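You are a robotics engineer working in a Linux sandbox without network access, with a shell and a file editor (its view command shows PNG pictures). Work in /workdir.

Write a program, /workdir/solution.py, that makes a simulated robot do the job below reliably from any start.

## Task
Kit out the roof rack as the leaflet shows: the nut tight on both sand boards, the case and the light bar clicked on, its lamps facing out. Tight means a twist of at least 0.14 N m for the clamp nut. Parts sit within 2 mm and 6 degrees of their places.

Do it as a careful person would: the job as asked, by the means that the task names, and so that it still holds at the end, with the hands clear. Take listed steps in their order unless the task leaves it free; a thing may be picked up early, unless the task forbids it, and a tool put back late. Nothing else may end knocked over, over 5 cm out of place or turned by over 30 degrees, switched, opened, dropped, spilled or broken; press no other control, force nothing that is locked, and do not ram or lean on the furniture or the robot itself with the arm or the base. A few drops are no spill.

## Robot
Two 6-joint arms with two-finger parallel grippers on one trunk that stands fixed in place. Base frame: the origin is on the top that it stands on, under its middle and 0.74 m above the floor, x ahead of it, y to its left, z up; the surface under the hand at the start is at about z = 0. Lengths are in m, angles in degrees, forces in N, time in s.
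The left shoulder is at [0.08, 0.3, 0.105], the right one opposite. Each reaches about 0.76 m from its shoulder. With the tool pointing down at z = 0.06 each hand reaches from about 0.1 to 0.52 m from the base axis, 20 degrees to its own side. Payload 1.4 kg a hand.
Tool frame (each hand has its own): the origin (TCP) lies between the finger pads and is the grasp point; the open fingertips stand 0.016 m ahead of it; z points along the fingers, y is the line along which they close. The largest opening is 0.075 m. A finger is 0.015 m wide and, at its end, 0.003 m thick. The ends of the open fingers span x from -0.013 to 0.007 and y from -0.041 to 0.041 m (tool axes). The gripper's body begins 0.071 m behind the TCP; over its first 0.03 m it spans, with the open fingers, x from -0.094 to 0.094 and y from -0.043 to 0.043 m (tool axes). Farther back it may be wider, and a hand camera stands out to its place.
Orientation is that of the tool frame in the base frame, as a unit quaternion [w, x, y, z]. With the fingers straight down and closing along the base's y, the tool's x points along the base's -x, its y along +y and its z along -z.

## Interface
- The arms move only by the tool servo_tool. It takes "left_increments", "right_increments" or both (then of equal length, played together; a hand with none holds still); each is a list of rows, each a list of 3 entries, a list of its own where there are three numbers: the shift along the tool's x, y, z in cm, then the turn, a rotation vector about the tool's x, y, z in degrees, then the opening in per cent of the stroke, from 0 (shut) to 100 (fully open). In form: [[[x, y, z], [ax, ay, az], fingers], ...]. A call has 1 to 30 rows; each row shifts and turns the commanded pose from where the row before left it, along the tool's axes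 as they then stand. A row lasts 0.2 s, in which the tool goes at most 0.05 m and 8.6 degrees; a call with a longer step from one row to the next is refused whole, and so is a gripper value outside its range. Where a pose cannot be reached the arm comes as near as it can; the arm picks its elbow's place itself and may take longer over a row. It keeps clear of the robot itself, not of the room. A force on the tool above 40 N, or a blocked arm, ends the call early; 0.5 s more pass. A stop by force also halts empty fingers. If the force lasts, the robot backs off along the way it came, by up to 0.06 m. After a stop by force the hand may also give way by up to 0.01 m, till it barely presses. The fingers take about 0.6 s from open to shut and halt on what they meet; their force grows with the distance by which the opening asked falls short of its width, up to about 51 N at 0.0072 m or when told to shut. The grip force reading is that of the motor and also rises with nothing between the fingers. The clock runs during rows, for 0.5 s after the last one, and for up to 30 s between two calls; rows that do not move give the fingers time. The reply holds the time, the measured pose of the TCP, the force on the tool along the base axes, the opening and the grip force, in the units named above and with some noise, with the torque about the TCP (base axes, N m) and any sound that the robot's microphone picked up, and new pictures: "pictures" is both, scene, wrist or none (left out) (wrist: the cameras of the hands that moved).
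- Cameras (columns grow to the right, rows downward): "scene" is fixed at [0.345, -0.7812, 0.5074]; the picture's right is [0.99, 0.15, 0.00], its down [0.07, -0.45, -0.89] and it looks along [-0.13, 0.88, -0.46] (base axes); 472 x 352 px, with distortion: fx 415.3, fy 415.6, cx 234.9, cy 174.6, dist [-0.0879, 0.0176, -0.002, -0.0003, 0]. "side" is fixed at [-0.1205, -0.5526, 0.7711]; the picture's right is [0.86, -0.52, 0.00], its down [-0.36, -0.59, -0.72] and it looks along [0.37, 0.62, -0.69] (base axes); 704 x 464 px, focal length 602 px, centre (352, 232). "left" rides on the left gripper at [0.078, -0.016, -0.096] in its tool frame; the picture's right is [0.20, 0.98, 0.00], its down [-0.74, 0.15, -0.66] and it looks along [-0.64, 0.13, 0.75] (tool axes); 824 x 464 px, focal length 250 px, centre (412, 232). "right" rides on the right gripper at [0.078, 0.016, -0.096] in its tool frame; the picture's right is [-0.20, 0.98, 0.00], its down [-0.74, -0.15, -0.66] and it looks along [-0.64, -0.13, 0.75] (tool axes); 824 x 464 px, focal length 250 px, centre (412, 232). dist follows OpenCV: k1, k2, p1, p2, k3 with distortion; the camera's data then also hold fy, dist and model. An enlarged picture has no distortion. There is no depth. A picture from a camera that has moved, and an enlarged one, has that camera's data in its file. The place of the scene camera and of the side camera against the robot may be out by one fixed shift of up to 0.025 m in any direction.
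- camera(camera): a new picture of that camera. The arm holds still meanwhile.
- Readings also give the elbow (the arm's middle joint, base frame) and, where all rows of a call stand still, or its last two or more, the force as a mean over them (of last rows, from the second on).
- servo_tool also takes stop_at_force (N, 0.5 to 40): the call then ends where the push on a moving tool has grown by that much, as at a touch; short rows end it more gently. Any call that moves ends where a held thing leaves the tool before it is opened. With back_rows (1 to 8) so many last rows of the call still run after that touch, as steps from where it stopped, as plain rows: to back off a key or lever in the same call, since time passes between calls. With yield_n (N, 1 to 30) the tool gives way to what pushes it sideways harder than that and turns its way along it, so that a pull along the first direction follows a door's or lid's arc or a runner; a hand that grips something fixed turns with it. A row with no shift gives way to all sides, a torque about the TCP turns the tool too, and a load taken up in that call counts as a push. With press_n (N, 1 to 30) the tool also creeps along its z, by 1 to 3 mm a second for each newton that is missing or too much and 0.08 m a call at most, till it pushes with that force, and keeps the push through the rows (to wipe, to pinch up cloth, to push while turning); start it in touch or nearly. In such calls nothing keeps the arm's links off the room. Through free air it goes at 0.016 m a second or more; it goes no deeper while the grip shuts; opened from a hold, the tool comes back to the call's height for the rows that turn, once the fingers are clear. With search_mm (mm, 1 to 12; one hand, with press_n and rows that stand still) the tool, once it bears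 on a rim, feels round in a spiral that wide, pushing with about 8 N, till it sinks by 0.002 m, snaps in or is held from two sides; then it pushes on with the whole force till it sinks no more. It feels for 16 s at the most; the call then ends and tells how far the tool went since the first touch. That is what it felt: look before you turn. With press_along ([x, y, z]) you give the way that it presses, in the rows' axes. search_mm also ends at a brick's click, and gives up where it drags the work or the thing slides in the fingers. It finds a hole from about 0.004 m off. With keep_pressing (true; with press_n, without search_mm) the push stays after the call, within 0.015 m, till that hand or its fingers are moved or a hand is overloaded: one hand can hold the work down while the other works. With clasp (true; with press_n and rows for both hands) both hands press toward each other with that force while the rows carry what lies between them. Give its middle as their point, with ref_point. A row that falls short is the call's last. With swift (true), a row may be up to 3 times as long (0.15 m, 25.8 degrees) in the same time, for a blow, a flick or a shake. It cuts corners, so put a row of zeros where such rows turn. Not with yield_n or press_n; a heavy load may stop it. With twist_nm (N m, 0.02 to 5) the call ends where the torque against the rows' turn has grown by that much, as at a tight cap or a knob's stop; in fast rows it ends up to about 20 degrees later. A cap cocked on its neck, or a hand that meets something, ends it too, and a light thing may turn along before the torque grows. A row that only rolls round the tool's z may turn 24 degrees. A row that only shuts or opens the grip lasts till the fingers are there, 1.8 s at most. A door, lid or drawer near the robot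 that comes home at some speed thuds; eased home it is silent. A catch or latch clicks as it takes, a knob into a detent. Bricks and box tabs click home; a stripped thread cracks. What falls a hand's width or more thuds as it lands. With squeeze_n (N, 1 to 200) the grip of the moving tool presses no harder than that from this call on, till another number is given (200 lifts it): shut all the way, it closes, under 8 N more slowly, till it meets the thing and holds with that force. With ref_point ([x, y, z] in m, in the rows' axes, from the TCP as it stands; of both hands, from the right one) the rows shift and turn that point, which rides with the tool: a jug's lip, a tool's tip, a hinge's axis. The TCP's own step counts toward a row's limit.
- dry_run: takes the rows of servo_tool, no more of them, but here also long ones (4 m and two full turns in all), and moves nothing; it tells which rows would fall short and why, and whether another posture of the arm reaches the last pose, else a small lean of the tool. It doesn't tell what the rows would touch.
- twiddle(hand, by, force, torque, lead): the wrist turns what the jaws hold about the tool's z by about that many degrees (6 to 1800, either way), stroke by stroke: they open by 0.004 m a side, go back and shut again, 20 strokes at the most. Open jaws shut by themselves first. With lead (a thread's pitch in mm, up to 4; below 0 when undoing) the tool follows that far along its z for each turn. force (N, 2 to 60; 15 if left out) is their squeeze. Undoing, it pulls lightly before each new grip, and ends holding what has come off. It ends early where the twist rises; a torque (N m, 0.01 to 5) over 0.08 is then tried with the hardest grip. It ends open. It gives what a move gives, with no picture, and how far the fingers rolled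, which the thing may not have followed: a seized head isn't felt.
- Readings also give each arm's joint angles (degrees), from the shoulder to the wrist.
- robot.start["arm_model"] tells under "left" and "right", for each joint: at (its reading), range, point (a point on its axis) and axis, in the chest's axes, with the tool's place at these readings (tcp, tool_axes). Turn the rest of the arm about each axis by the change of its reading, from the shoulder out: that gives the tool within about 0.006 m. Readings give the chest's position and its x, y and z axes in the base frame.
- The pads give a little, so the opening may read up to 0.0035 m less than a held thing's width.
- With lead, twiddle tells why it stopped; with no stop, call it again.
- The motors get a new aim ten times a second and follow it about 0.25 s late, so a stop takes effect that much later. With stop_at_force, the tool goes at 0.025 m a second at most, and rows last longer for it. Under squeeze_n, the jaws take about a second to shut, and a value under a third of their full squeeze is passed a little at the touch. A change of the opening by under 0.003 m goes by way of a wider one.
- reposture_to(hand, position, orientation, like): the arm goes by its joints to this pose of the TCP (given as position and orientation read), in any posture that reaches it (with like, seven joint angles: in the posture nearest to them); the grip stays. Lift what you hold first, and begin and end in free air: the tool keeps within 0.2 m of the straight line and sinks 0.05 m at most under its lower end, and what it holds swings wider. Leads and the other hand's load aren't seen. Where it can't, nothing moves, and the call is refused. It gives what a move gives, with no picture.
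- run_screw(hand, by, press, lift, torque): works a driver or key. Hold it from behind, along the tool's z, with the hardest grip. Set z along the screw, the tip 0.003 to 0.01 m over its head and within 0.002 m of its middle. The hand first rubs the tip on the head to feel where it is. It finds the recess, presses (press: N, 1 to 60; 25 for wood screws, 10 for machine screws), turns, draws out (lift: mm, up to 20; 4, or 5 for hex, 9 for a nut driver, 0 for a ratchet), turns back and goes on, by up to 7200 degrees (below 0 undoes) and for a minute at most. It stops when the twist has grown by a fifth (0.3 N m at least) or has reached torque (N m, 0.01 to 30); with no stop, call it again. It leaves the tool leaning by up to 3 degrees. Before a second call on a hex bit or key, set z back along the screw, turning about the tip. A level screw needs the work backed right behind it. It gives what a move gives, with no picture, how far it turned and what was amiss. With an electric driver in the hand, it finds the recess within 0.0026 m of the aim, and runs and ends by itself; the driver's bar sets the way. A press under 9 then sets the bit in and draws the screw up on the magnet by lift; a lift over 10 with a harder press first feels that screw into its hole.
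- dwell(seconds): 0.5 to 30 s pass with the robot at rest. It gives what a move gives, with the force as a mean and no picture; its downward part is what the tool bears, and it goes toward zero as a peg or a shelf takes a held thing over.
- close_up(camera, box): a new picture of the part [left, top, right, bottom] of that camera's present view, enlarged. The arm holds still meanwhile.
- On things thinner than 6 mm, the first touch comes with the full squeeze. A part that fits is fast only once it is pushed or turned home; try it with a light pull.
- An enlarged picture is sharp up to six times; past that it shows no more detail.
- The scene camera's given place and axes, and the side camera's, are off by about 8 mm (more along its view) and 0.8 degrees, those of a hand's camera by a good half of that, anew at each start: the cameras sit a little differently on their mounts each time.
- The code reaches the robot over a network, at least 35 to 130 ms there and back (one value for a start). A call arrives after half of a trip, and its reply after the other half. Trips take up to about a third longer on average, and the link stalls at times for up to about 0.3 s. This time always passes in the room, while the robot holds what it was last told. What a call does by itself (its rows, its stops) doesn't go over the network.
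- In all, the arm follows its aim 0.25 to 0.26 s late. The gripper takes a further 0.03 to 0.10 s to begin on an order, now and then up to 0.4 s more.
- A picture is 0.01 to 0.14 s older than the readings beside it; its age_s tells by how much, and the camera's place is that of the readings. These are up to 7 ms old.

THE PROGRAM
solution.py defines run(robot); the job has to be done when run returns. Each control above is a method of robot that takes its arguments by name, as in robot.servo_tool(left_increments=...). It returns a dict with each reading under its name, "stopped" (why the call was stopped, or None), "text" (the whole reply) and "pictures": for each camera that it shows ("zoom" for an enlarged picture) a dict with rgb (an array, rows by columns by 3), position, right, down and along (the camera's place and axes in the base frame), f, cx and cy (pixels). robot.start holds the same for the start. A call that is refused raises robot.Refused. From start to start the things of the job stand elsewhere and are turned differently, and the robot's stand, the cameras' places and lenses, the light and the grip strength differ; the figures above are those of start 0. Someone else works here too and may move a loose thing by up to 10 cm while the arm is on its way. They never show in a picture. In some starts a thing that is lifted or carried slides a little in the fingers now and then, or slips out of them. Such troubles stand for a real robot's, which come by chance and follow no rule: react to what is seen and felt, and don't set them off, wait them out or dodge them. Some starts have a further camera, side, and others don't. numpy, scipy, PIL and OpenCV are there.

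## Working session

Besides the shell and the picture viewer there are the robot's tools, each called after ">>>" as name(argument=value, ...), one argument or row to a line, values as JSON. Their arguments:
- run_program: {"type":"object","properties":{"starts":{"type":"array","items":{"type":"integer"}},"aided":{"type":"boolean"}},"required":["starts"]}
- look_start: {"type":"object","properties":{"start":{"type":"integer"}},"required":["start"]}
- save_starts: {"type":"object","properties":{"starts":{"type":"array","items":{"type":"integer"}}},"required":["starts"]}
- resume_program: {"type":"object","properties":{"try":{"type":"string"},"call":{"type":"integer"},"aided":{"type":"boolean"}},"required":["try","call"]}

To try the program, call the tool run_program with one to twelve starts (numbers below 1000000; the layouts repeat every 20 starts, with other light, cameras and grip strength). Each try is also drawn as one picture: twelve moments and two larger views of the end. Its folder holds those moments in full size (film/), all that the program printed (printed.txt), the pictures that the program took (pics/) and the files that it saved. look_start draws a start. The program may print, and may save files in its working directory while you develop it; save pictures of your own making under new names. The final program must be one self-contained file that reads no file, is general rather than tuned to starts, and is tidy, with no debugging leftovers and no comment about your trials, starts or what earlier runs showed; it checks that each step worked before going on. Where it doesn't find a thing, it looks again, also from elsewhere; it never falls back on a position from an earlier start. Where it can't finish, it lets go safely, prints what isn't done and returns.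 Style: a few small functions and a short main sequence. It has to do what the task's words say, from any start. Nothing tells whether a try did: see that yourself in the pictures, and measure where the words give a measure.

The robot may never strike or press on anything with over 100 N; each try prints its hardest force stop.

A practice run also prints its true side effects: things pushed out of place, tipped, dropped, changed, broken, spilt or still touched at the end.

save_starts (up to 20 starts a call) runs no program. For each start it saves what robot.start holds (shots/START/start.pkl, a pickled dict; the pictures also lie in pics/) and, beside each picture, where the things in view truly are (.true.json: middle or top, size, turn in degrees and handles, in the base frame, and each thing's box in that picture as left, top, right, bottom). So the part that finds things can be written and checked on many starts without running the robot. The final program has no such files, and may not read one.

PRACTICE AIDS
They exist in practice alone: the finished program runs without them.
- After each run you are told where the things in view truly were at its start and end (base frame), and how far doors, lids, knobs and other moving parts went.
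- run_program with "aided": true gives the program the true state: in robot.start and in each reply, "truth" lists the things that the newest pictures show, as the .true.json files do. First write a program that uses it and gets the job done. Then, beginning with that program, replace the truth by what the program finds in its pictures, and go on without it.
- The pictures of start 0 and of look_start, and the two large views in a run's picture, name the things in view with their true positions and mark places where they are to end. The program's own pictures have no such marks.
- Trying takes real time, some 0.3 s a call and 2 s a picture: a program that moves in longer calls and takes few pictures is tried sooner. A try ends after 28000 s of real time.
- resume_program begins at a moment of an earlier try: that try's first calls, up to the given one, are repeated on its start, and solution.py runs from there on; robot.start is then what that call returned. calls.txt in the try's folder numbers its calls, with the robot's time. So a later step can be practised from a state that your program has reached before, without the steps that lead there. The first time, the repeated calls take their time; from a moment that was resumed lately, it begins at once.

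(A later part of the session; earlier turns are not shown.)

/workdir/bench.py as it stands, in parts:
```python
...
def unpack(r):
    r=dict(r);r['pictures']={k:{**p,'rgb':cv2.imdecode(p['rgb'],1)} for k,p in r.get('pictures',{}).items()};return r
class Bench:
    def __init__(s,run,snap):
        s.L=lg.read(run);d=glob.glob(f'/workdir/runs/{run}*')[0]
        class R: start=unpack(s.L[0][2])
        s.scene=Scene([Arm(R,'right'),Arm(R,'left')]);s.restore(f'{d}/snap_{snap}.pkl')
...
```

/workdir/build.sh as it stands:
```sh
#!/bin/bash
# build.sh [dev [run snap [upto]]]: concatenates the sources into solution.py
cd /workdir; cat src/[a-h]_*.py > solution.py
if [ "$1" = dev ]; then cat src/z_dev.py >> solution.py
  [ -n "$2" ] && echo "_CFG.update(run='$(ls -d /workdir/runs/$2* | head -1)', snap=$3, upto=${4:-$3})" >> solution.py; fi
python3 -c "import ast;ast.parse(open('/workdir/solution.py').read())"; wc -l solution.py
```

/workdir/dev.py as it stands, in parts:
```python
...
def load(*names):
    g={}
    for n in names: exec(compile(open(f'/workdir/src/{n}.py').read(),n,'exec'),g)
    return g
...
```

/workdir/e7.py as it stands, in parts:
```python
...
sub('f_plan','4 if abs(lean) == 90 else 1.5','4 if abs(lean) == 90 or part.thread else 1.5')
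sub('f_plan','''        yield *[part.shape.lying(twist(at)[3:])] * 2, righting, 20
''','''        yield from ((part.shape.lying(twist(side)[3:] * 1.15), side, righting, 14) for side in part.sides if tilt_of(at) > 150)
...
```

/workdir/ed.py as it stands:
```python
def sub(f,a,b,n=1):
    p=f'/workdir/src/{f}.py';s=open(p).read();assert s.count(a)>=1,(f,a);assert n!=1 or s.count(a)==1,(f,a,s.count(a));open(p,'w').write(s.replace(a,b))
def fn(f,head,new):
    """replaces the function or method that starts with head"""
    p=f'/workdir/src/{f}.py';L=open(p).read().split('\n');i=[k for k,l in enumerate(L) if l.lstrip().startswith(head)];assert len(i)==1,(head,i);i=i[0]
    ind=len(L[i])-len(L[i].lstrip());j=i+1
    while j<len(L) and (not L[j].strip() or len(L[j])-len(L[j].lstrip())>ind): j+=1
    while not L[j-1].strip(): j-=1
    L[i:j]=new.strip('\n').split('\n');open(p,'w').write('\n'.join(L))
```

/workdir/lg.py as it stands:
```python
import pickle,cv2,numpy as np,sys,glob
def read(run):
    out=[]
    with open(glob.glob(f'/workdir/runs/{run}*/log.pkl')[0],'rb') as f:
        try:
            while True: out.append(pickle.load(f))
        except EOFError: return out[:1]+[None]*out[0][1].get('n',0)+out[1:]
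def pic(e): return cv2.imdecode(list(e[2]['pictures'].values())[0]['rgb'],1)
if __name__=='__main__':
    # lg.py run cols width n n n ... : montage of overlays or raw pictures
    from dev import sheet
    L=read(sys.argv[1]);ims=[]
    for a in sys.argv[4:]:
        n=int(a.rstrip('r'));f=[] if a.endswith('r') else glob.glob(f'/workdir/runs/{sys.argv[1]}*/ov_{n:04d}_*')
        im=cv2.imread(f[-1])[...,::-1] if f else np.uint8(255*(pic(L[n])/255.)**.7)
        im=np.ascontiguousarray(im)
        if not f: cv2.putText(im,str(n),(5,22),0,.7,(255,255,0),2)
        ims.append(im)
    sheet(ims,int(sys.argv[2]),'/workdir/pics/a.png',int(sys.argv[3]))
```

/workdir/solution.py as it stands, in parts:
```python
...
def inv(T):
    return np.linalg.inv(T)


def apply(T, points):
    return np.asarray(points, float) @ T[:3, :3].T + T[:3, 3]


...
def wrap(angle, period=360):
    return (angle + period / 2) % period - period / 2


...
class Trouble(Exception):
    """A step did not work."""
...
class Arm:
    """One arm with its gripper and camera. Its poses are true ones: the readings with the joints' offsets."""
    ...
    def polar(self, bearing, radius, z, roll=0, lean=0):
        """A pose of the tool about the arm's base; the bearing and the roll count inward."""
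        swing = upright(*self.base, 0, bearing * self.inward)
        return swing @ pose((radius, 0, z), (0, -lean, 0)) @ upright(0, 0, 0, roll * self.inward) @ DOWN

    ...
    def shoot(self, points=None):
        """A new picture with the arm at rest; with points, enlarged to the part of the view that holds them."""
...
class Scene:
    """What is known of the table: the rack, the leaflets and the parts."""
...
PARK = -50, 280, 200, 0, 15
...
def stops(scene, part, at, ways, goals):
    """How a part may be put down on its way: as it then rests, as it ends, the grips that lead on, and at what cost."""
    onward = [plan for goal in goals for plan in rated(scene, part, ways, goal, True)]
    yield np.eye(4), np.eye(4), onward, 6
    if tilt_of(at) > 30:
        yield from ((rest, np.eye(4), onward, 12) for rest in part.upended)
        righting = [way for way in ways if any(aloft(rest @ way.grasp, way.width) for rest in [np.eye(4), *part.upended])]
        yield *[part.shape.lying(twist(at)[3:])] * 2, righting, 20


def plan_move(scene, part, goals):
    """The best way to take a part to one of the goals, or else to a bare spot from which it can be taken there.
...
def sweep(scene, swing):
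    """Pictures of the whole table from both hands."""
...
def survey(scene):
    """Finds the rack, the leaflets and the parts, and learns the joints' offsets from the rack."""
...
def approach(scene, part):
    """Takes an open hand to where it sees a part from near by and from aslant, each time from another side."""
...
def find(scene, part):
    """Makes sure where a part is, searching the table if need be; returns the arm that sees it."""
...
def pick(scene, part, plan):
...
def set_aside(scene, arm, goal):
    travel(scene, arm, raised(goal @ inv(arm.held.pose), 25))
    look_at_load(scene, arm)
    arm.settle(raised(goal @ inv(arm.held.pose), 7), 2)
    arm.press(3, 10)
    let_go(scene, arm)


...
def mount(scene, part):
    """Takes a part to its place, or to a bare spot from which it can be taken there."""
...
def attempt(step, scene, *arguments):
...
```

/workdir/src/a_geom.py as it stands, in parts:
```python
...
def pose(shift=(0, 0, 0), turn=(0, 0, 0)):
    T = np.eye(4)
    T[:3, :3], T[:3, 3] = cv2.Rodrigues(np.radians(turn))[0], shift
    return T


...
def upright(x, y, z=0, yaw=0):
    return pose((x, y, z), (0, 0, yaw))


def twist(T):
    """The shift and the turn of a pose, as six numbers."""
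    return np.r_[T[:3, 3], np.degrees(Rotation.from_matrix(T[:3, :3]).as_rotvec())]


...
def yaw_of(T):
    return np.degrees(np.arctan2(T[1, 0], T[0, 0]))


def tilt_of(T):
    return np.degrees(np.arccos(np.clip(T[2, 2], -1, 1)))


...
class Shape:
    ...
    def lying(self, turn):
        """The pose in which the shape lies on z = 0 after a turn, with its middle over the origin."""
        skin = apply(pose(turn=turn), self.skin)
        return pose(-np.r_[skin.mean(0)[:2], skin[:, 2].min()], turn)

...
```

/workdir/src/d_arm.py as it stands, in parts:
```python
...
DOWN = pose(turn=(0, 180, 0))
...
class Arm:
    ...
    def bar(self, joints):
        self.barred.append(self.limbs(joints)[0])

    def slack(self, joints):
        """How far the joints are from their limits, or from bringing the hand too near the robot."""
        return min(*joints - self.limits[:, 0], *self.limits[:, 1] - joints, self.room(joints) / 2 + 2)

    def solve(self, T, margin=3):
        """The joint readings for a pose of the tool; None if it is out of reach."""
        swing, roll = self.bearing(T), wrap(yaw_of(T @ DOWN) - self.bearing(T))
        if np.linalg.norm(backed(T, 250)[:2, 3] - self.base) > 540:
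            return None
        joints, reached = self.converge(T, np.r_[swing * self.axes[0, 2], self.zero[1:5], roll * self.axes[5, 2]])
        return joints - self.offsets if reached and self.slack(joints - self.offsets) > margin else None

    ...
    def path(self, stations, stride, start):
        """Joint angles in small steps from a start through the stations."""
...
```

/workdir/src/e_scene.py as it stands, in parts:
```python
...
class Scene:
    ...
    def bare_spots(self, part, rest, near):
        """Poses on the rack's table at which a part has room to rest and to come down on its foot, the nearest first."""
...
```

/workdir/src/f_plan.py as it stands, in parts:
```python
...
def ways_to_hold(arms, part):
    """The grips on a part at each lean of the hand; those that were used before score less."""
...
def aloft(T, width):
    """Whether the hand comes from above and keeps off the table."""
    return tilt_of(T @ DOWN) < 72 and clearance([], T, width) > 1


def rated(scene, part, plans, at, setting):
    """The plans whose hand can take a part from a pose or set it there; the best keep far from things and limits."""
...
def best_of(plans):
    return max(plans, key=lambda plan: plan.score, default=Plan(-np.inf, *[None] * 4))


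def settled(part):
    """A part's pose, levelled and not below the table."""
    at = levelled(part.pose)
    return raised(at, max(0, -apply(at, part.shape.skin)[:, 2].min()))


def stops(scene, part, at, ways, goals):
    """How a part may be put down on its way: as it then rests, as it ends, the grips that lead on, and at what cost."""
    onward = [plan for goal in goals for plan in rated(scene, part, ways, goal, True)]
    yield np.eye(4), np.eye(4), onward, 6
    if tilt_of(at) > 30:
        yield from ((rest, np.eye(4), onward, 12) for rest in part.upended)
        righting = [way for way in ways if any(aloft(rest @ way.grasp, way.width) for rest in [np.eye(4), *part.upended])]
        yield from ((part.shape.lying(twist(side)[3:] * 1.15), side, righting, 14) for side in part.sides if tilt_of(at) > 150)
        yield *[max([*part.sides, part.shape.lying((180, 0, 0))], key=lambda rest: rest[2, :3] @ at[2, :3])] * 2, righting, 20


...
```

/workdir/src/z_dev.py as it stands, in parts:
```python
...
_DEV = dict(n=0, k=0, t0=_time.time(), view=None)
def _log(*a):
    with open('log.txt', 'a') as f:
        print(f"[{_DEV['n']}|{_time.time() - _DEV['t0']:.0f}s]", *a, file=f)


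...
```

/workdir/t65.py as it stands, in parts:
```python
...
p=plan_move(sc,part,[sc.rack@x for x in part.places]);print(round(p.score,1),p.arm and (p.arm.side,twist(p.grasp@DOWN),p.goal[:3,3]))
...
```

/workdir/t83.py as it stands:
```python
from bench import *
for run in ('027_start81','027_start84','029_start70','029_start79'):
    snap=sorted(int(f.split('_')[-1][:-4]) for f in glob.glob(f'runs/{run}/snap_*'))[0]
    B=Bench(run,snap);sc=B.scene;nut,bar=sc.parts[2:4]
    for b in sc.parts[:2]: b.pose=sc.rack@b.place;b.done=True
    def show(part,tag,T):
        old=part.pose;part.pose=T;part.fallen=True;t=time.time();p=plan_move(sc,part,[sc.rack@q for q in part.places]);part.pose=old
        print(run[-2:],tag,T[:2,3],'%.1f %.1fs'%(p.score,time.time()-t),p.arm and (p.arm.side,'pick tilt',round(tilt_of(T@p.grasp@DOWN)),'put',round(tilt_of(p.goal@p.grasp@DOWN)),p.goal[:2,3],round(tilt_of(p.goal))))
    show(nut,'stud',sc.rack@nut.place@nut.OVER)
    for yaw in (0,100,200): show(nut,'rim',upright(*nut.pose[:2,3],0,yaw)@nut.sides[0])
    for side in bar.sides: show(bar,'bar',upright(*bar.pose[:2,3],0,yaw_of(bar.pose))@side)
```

```bash
cd /workdir; python3 - <<'E'
from ed import *
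sub('f_plan','max([*part.sides, part.shape.lying((180, 0, 0))], key=lambda rest: rest[2, :3] @ at[2, :3])','part.shape.lying(twist(at)[3:])')
s=open('bench.py').read()
s=s.replace("""        s.L=lg.read(run);d=glob.glob(f'/workdir/runs/{run}*')[0]
        class R: start=unpack(s.L[0][2])""","""        d=glob.glob(f'/workdir/runs/{run}*')[0];s.L=lg.read(run) if os.path.exists(d+'/log.pkl') else None
        class R: start=unpack(s.L[0][2]) if s.L else pickle.load(open(f"/workdir/shots/{int(d.split('start')[1])%20}/start.pkl",'rb'))""")
open('bench.py','w').write(s)
E
sed -i "s/('027_start81','027_start84','029_start70','029_start79')/('035_start63','035_start64','035_start70','035_start79')/" t83.py; python3 t83.py
```

```text
Still running in the background as job /tmp/bash_jobs.1000/8afcb60e279c (pid 2828).
```

```bash
cat /tmp/bash_jobs.1000/8afcb60e279c/stdout; kill -- -$(cat /tmp/bash_jobs.1000/8afcb60e279c/pid); cd /workdir; sed -i "s/,'035_start64','035_start70','035_start79')/,)/" t83.py; OMP_NUM_THREADS=1 timeout 170 python3 -u t83.py
```

```text
(no output)
```

```bash
cd /workdir; cat > t84.py <<'E'
from bench import *
run='035_start63'
snap=sorted(int(f.split('_')[-1][:-4]) for f in glob.glob(f'runs/{run}/snap_*'))[0]
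B=Bench(run,snap);sc=B.scene;nut,bar=sc.parts[2:4]
for b in sc.parts[:2]: b.pose=sc.rack@b.place;b.done=True
for part,T in ((nut,sc.rack@nut.place@nut.OVER),(nut,upright(*nut.pose[:2,3],0,0)@nut.sides[0]),(bar,upright(*bar.pose[:2,3],0,yaw_of(bar.pose))@bar.sides[0])):
    part.pose=T;part.fallen=True;t=time.time()
    ways,at=list(ways_to_hold(sc.arms,part)),settled(part);picks=rated(sc,part,ways,at,False);print(part.name,len(ways),len(picks),time.time()-t)
    for rest,end,onward,cost in stops(sc,part,at,ways,[sc.rack@q for q in part.places]):
        fitting=[p for p in picks if aloft(rest@p.grasp,p.width)];print('  ',round(tilt_of(rest)),len(onward),len(fitting),time.time()-t,sorted({(round(tilt_of(at@p.grasp@DOWN)),round(tilt_of(rest@p.grasp@DOWN))) for p in fitting}))
E
OMP_NUM_THREADS=1 timeout 170 python3 -u t84.py
```

```text
clamp nut 1080 156 3.0081045627593994
   0 1776 0 39.448959827423096 []
   40 1776 0 39.451026916503906 []
   103 396 6 39.56807279586792 [(34, 48), (38, 45), (43, 34), (43, 42), (46, 31), (46, 40)]
   180 396 138 39.582722902297974 [(0, 0), (12, 12), (22, 22), (30, 30), (34, 34), (38, 38), (43, 43), (46, 46)]
clamp nut 1800 27 1.1190800666809082
   0 1860 0 35.584290742874146 []
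   40 1860 13 35.586183071136475 [(0, 50), (15, 35), (30, 20), (44, 6), (47, 3)]
   90 448 27 35.71951937675476 [(0, 0), (15, 15), (30, 30), (44, 44), (47, 47)]
light bar 300 9 0.23844265937805176
   0 22 0 0.5833230018615723 []
   30 22 3 0.5843205451965332 [(0, 60), (12, 61), (22, 62)]
   30 22 0 0.5845491886138916 []
   90 76 9 0.6115939617156982 [(0, 0), (12, 12), (22, 22), (30, 30), (34, 34), (38, 38), (43, 43), (46, 46)]
```

```bash
cd /workdir; python3 - <<'E'
from ed import *
sub('f_plan','''    onward = [plan for goal in goals for plan in rated(scene, part, ways, goal, True)]
''','''    onward = [plan for goal in goals[:2] for plan in rated(scene, part, ways, goal, True)]
    onward = sorted(onward, key=lambda plan: -plan.score)[:80]
''')
E
sed -i "s/('035_start63',)/sys.argv[1:]/;1a import sys" t83.py; export OMP_NUM_THREADS=1; (timeout 250 python3 -u t83.py 035_start63 035_start70 > o1.txt & timeout 250 python3 -u t83.py 035_start64 035_start79 > o2.txt; wait); cat o1.txt o2.txt
```

```text
63 stud [291.7  38.6] -9.0 132.5s ('left', 'pick tilt', 46, 'put', 31, array([158. ,  90.3]), 103)
63 rim [207.4 106.2] 7.5 26.4s ('left', 'pick tilt', 15, 'put', 35, array([154.7,  61.9]), 40)
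63 rim [201.6  99.3] -0.7 28.4s ('left', 'pick tilt', 0, 'put', 0, array([154.2, 136.5]), 90)
63 rim [209.4  94.8] 7.5 18.9s ('left', 'pick tilt', 30, 'put', 20, array([154.7, 130.1]), 40)
63 bar [445.6 199.7] -7.0 7.6s ('left', 'pick tilt', 0, 'put', 0, array([410.2, 322.7]), 90)
63 bar [426.9 189.4] -7.0 6.2s ('left', 'pick tilt', 0, 'put', 0, array([409.8, 301.3]), 90)
64 stud [290.7  38.7] -8.4 134.1s ('left', 'pick tilt', 46, 'put', 31, array([158. ,  90.3]), 103)
64 rim [133.3 172.4] 7.6 32.2s ('left', 'pick tilt', 30, 'put', 20, array([154.7, 130.1]), 40)
64 rim [127.5 165.5] 7.6 21.1s ('left', 'pick tilt', 15, 'put', 35, array([154.7,  61.9]), 40)
64 rim [135.3 160.9] -0.8 23.4s ('left', 'pick tilt', 15, 'put', 15, array([160. ,  54.5]), 90)
64 bar [457.3 186.1] -2.6 8.1s ('left', 'pick tilt', 0, 'put', 60, array([407.9, 313.2]), 30)
64 bar [437.2 178.7] -7.0 10.1s ('left', 'pick tilt', 0, 'put', 0, array([148. ,  20.3]), 90)
```

```bash
cd /workdir; cat > t85.py <<'E'
from bench import *
import sys
first=True
for run in sys.argv[1:]:
    snap=sorted(int(f.split('_')[-1][:-4]) for f in glob.glob(f'runs/{run}/snap_*'))[0]
    B=Bench(run,snap);sc=B.scene;nut,bar=sc.parts[2:4]
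    for b in sc.parts[:3]: b.pose=sc.rack@b.place;b.done=True
    part=bar;part.pose=upright(*bar.pose[:2,3],0,yaw_of(bar.pose))@bar.sides[0];part.fallen=True
    ways,at=list(ways_to_hold(sc.arms,part)),settled(part);rest=bar.upended[0]
    W=[w for w in ways if aloft(rest@w.grasp,w.width) and aloft(at@w.grasp,w.width)]
    if first:
        first=False;arm=sc.arms[1];print(len(W))
        for r in range(200,700,50):
            print(r,*['%4.0f'%max([-9]+[arm.slack(j) for w in W if w.arm is arm and (j:=arm.solve(upright(arm.base[0]+r,arm.base[1],0,yaw)@rest@w.grasp)) is not None]) for yaw in range(0,360,15)])
    picks=rated(sc,part,W,at,False);spots=list(sc.bare_spots(part,rest,at))
    r=[(k,round(p.score,1)) for k,s in enumerate(spots) if (p:=best_of(rated(sc,part,picks,s,True))).arm]
    print(run,at[:2,3],[(p.arm.side,round(p.score,1)) for p in picks],len(spots),len(r),r[:8],max([x[1] for x in r],default=None))
E
OMP_NUM_THREADS=1 timeout 280 python3 -u t85.py 035_start{63,65,67,70,73,74,76,78}
```

```text
12
200   21   19    6   -9   -9   -9   -9   -9   -9   -9    7   23   21   16    6   -9   -9   -9   -9   -9   -9   -9    6   16
250   25   26   26   20   12   -9   -9   -9    8   12   26   30   30   17    3   -9   -9   -9   -9   -9   -9   -9    3   17
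300   24   27   27   28   18    6   -9    6   18   33   32   30   29   17   -9   -9   -9   -9   -9   -9   -9   -9   -9   17
350   24   27   31   30   26   15    8   15   26   35   34   31   28   15   -9   -9   -9   -9   -9   -9   -9   -9   -9   15
400   23   27   37   38   37   26   19   26   37   38   41   32   28   11   -9   -9   -9   -9   -9   -9   -9   -9   -9   11
450   23   28   39   43   44   37   30   37   48   48   44   33   28   -9   -9   -9   -9   -9   -9   -9   -9   -9   -9   -9
500   24   30   41   52   50   43   32   43   51   52   46   35   29   -9   -9   -9   -9   -9   -9   -9   -9   -9   -9   -9
550   -9   31   42   57   49   42   31   42   53   57   47   36   -9   -9   -9   -9   -9   -9   -9   -9   -9   -9   -9   -9
600   -9   22   43   56   49   41   31   41   54   56   48   22   -9   -9   -9   -9   -9   -9   -9   -9   -9   -9   -9   -9
650   -9   -9   26   48   48   41   31   41   48   48   27   -9   -9   -9   -9   -9   -9   -9   -9   -9   -9   -9   -9   -9
035_start63 [445.6 199.7] [('left', np.float64(10.8)), ('left', np.float64(11.8)), ('left', np.float64(12.8))] 161 2 [(3, np.float64(2.3)), (6, np.float64(4.4))] 4.4
035_start65 [429.6  38.1] [('left', np.float64(10.5)), ('left', np.float64(12.0)), ('left', np.float64(8.6))] 51 16 [(3, np.float64(4.6)), (10, np.float64(4.6)), (11, np.float64(3.1)), (16, np.float64(3.0)), (19, np.float64(4.6)), (20, np.float64(1.6)), (22, np.float64(2.6)), (26, np.float64(0.9))] 4.7
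035_start67 [488.7 259.2] [('left', np.float64(10.8)), ('left', np.float64(11.7)), ('left', np.float64(11.9))] 151 7 [(2, np.float64(-5.5)), (5, np.float64(-2.2)), (9, np.float64(0.1)), (12, np.float64(3.1)), (16, np.float64(-0.6)), (19, np.float64(-5.4)), (39, np.float64(-6.2))] 3.1
035_start70 [440.1 268.2] [('left', np.float64(10.9)), ('left', np.float64(11.9)), ('left', np.float64(12.9))] 128 5 [(0, np.float64(9.7)), (15, np.float64(5.4)), (64, np.float64(9.1)), (75, np.float64(8.1)), (96, np.float64(-1.7))] 9.7
035_start73 [482.1  74.9] [('left', np.float64(10.6)), ('left', np.float64(10.0)), ('left', np.float64(8.4)), ('left', np.float64(6.2)), ('left', np.float64(10.2))] 190 16 [(0, np.float64(4.5)), (1, np.float64(4.8)), (4, np.float64(1.4)), (6, np.float64(2.7)), (8, np.float64(2.6)), (9, np.float64(2.5)), (12, np.float64(-0.3)), (13, np.float64(1.1))] 5.8
035_start74 [504.9 236. ] [('left', np.float64(10.2))] 158 7 [(2, np.float64(-2.0)), (5, np.float64(1.6)), (8, np.float64(2.1)), (9, np.float64(-1.7)), (12, np.float64(2.0)), (13, np.float64(-0.8)), (16, np.float64(1.7))] 2.1
035_start76 [385.8 104.6] [('right', np.float64(10.3)), ('left', np.float64(10.8)), ('left', np.float64(11.9)), ('left', np.float64(12.3))] 177 15 [(2, np.float64(6.4)), (4, np.float64(2.9)), (5, np.float64(5.5)), (10, np.float64(6.9)), (14, np.float64(2.2)), (17, np.float64(8.7)), (23, np.float64(6.7)), (29, np.float64(5.8))] 8.7
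035_start78 [513.7 373.3] [('left', np.float64(10.5)), ('left', np.float64(10.6))] 256 26 [(79, np.float64(-2.2)), (91, np.float64(-2.3)), (97, np.float64(3.7)), (105, np.float64(-6.5)), (111, np.float64(3.8)), (117, np.float64(3.8)), (122, np.float64(-5.9)), (123, np.float64(0.4))] 3.8
```

```bash
cd /workdir; python3 - <<'E'
from ed import *
sub('f_plan','np.eye(4), onward, 12)','np.eye(4), onward, 8)')
sub('f_plan','side, righting, 14)','side, righting[::5], 8)')
E
cat > x_data.py <<'E'


# ---- lays the bar on its side and the nut on its rim, takes pictures, and stands them up again
_NAMES = dict(nut='clamp nut', bar='light bar')


def _true(part):
    n, t = max((e for e in _DEV.get('truth', {}).values() if e[1]['name'] == _NAMES[part.name.split()[-1]]), key=lambda e: e[0])
    return n, np.multiply(t['centre'], 1000), t.get('yaw'), t.get('tilt')


def _guide(part):
    n, c, yaw, tilt = _true(part)
    T = upright(0, 0, 0, wrap(yaw + 90 * (not part.thread) - yaw_of(part.pose), 180) * (not part.thread)) @ part.pose
    part.pose = pose(c - apply(T, (0, 0, part.size[2] / 2))) @ T
    _log('TRUTH', part.name, n, c, yaw, tilt, 'POSE', twist(part.pose))


def _snap(scene, part):
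    global _mount
    keep, _mount = _mount, lambda *a: None
    mount(scene, part); _mount = keep


def _topple(scene, part):
    find(scene, part)
    if part.thread:
        part.pose, end = part.pose @ part.OVER, part.sides[0]
        rest = part.shape.lying((103, 0, 0))
    else:
        sign = 1 if int(scene.arms[0].picture['rgb'].sum()) % 2 else -1
        rest, end = part.shape.lying((52 * sign, 0, 0)), part.shape.lying((90 * sign, 0, 0))
    at = settled(part)
    picks = rated(scene, part, [w for w in ways_to_hold(scene.arms, part) if aloft(rest @ w.grasp, w.width)], at, False)
    plan = best_of(p for spot in islice(scene.bare_spots(part, rest, at), 150) for p in rated(scene, part, picks, spot, True))
    _log('TOPPLE', part.name, len(picks), plan.score, plan.arm and (plan.arm.side, twist(plan.grasp @ DOWN), twist(plan.goal)))
    if not plan.arm: raise Trouble('no topple')
    pick(scene, part, plan)
    set_aside(scene, plan.arm, plan.goal)
    part.pose, part.fallen, part.used = plan.goal @ inv(rest) @ end, True, []


def _views(scene, part):
    for _ in range(3):
        if arm := approach(scene, part):
            arm.shoot(); _guide(part)
            measure(scene, arm, part, 4); _guide(part)


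def _right(scene, part):
    plan = plan_move(scene, part, [scene.rack @ place for place in part.places])
    if not plan.arm: raise Trouble('no plan')
    pick(scene, part, plan)
    set_aside(scene, plan.arm, plan.goal)
    if arm := approach(scene, part):
        arm.shoot()
    _log('RESULT', part.name, round(tilt_of(plan.goal)), _true(part))


def _run(robot):
    global measure
    scene = Scene([Arm(robot, "right"), Arm(robot, "left")])
    survey(scene)
    parts = [part for part in scene.parts[2:4] if attempt(_topple, scene, part) or not any(a.held for a in scene.arms) and attempt(_topple, scene, part)]
    for part in parts:
        _snap(scene, part); attempt(_views, scene, part)
    _log('SWEEP'); sweep(scene, -3); _log('SWEPT')
    real = measure
    measure = lambda *a, **k: real(*a, **k) or True
    for part in parts:
        _snap(scene, part)
        if 30 < _true(part)[3] < 150 and not any(a.held for a in scene.arms): attempt(_right, scene, part)
    for arm in scene.arms:
        attempt(cross, scene, arm, arm.polar(*PARK))
E
./build.sh dev; cat x_data.py >> solution.py; python3 -c "import solution"; cat > t86.py <<'E'
from bench import *
import sys
for run in sys.argv[1:]:
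    snap=sorted(int(f.split('_')[-1][:-4]) for f in glob.glob(f'runs/{run}/snap_*'))[0]
    B=Bench(run,snap);scene=B.scene
    for part in scene.parts[2:4]:
        t=time.time()
        if part.thread: part.pose=part.pose@part.OVER
        rest=part.shape.lying((103 if part.thread else 52,0,0));at=settled(part)
        picks = rated(scene, part, [w for w in ways_to_hold(scene.arms, part) if aloft(rest @ w.grasp, w.width)], at, False)
        plan = best_of(p for spot in islice(scene.bare_spots(part, rest, at), 150) for p in rated(scene, part, picks, spot, True))
        print(run,part.name,len(picks),plan.score,time.time()-t)
E
OMP_NUM_THREADS=1 timeout 200 python3 -u t86.py 035_start{63,65,67,70,73}
```

```text
1723 solution.py
035_start63 clamp nut 1 0.21237962035433888 1.0668766498565674
035_start63 light bar 5 9.264789821148112 2.1334450244903564
035_start65 clamp nut 2 2.5804754994876564 1.7077863216400146
035_start65 light bar 7 11.26851639845977 1.5434823036193848
035_start67 clamp nut 1 4.949484555379065 0.8934528827667236
035_start67 light bar 5 16.00529463815126 1.7888734340667725
035_start70 clamp nut 3 -8.559398348493813 2.988981246948242
035_start70 light bar 5 9.83682399605622 2.019099473953247
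035_start73 clamp nut 1 2.086448388547126 0.9283721446990967
035_start73 light bar 9 14.298731155371588 4.591542482376099
```

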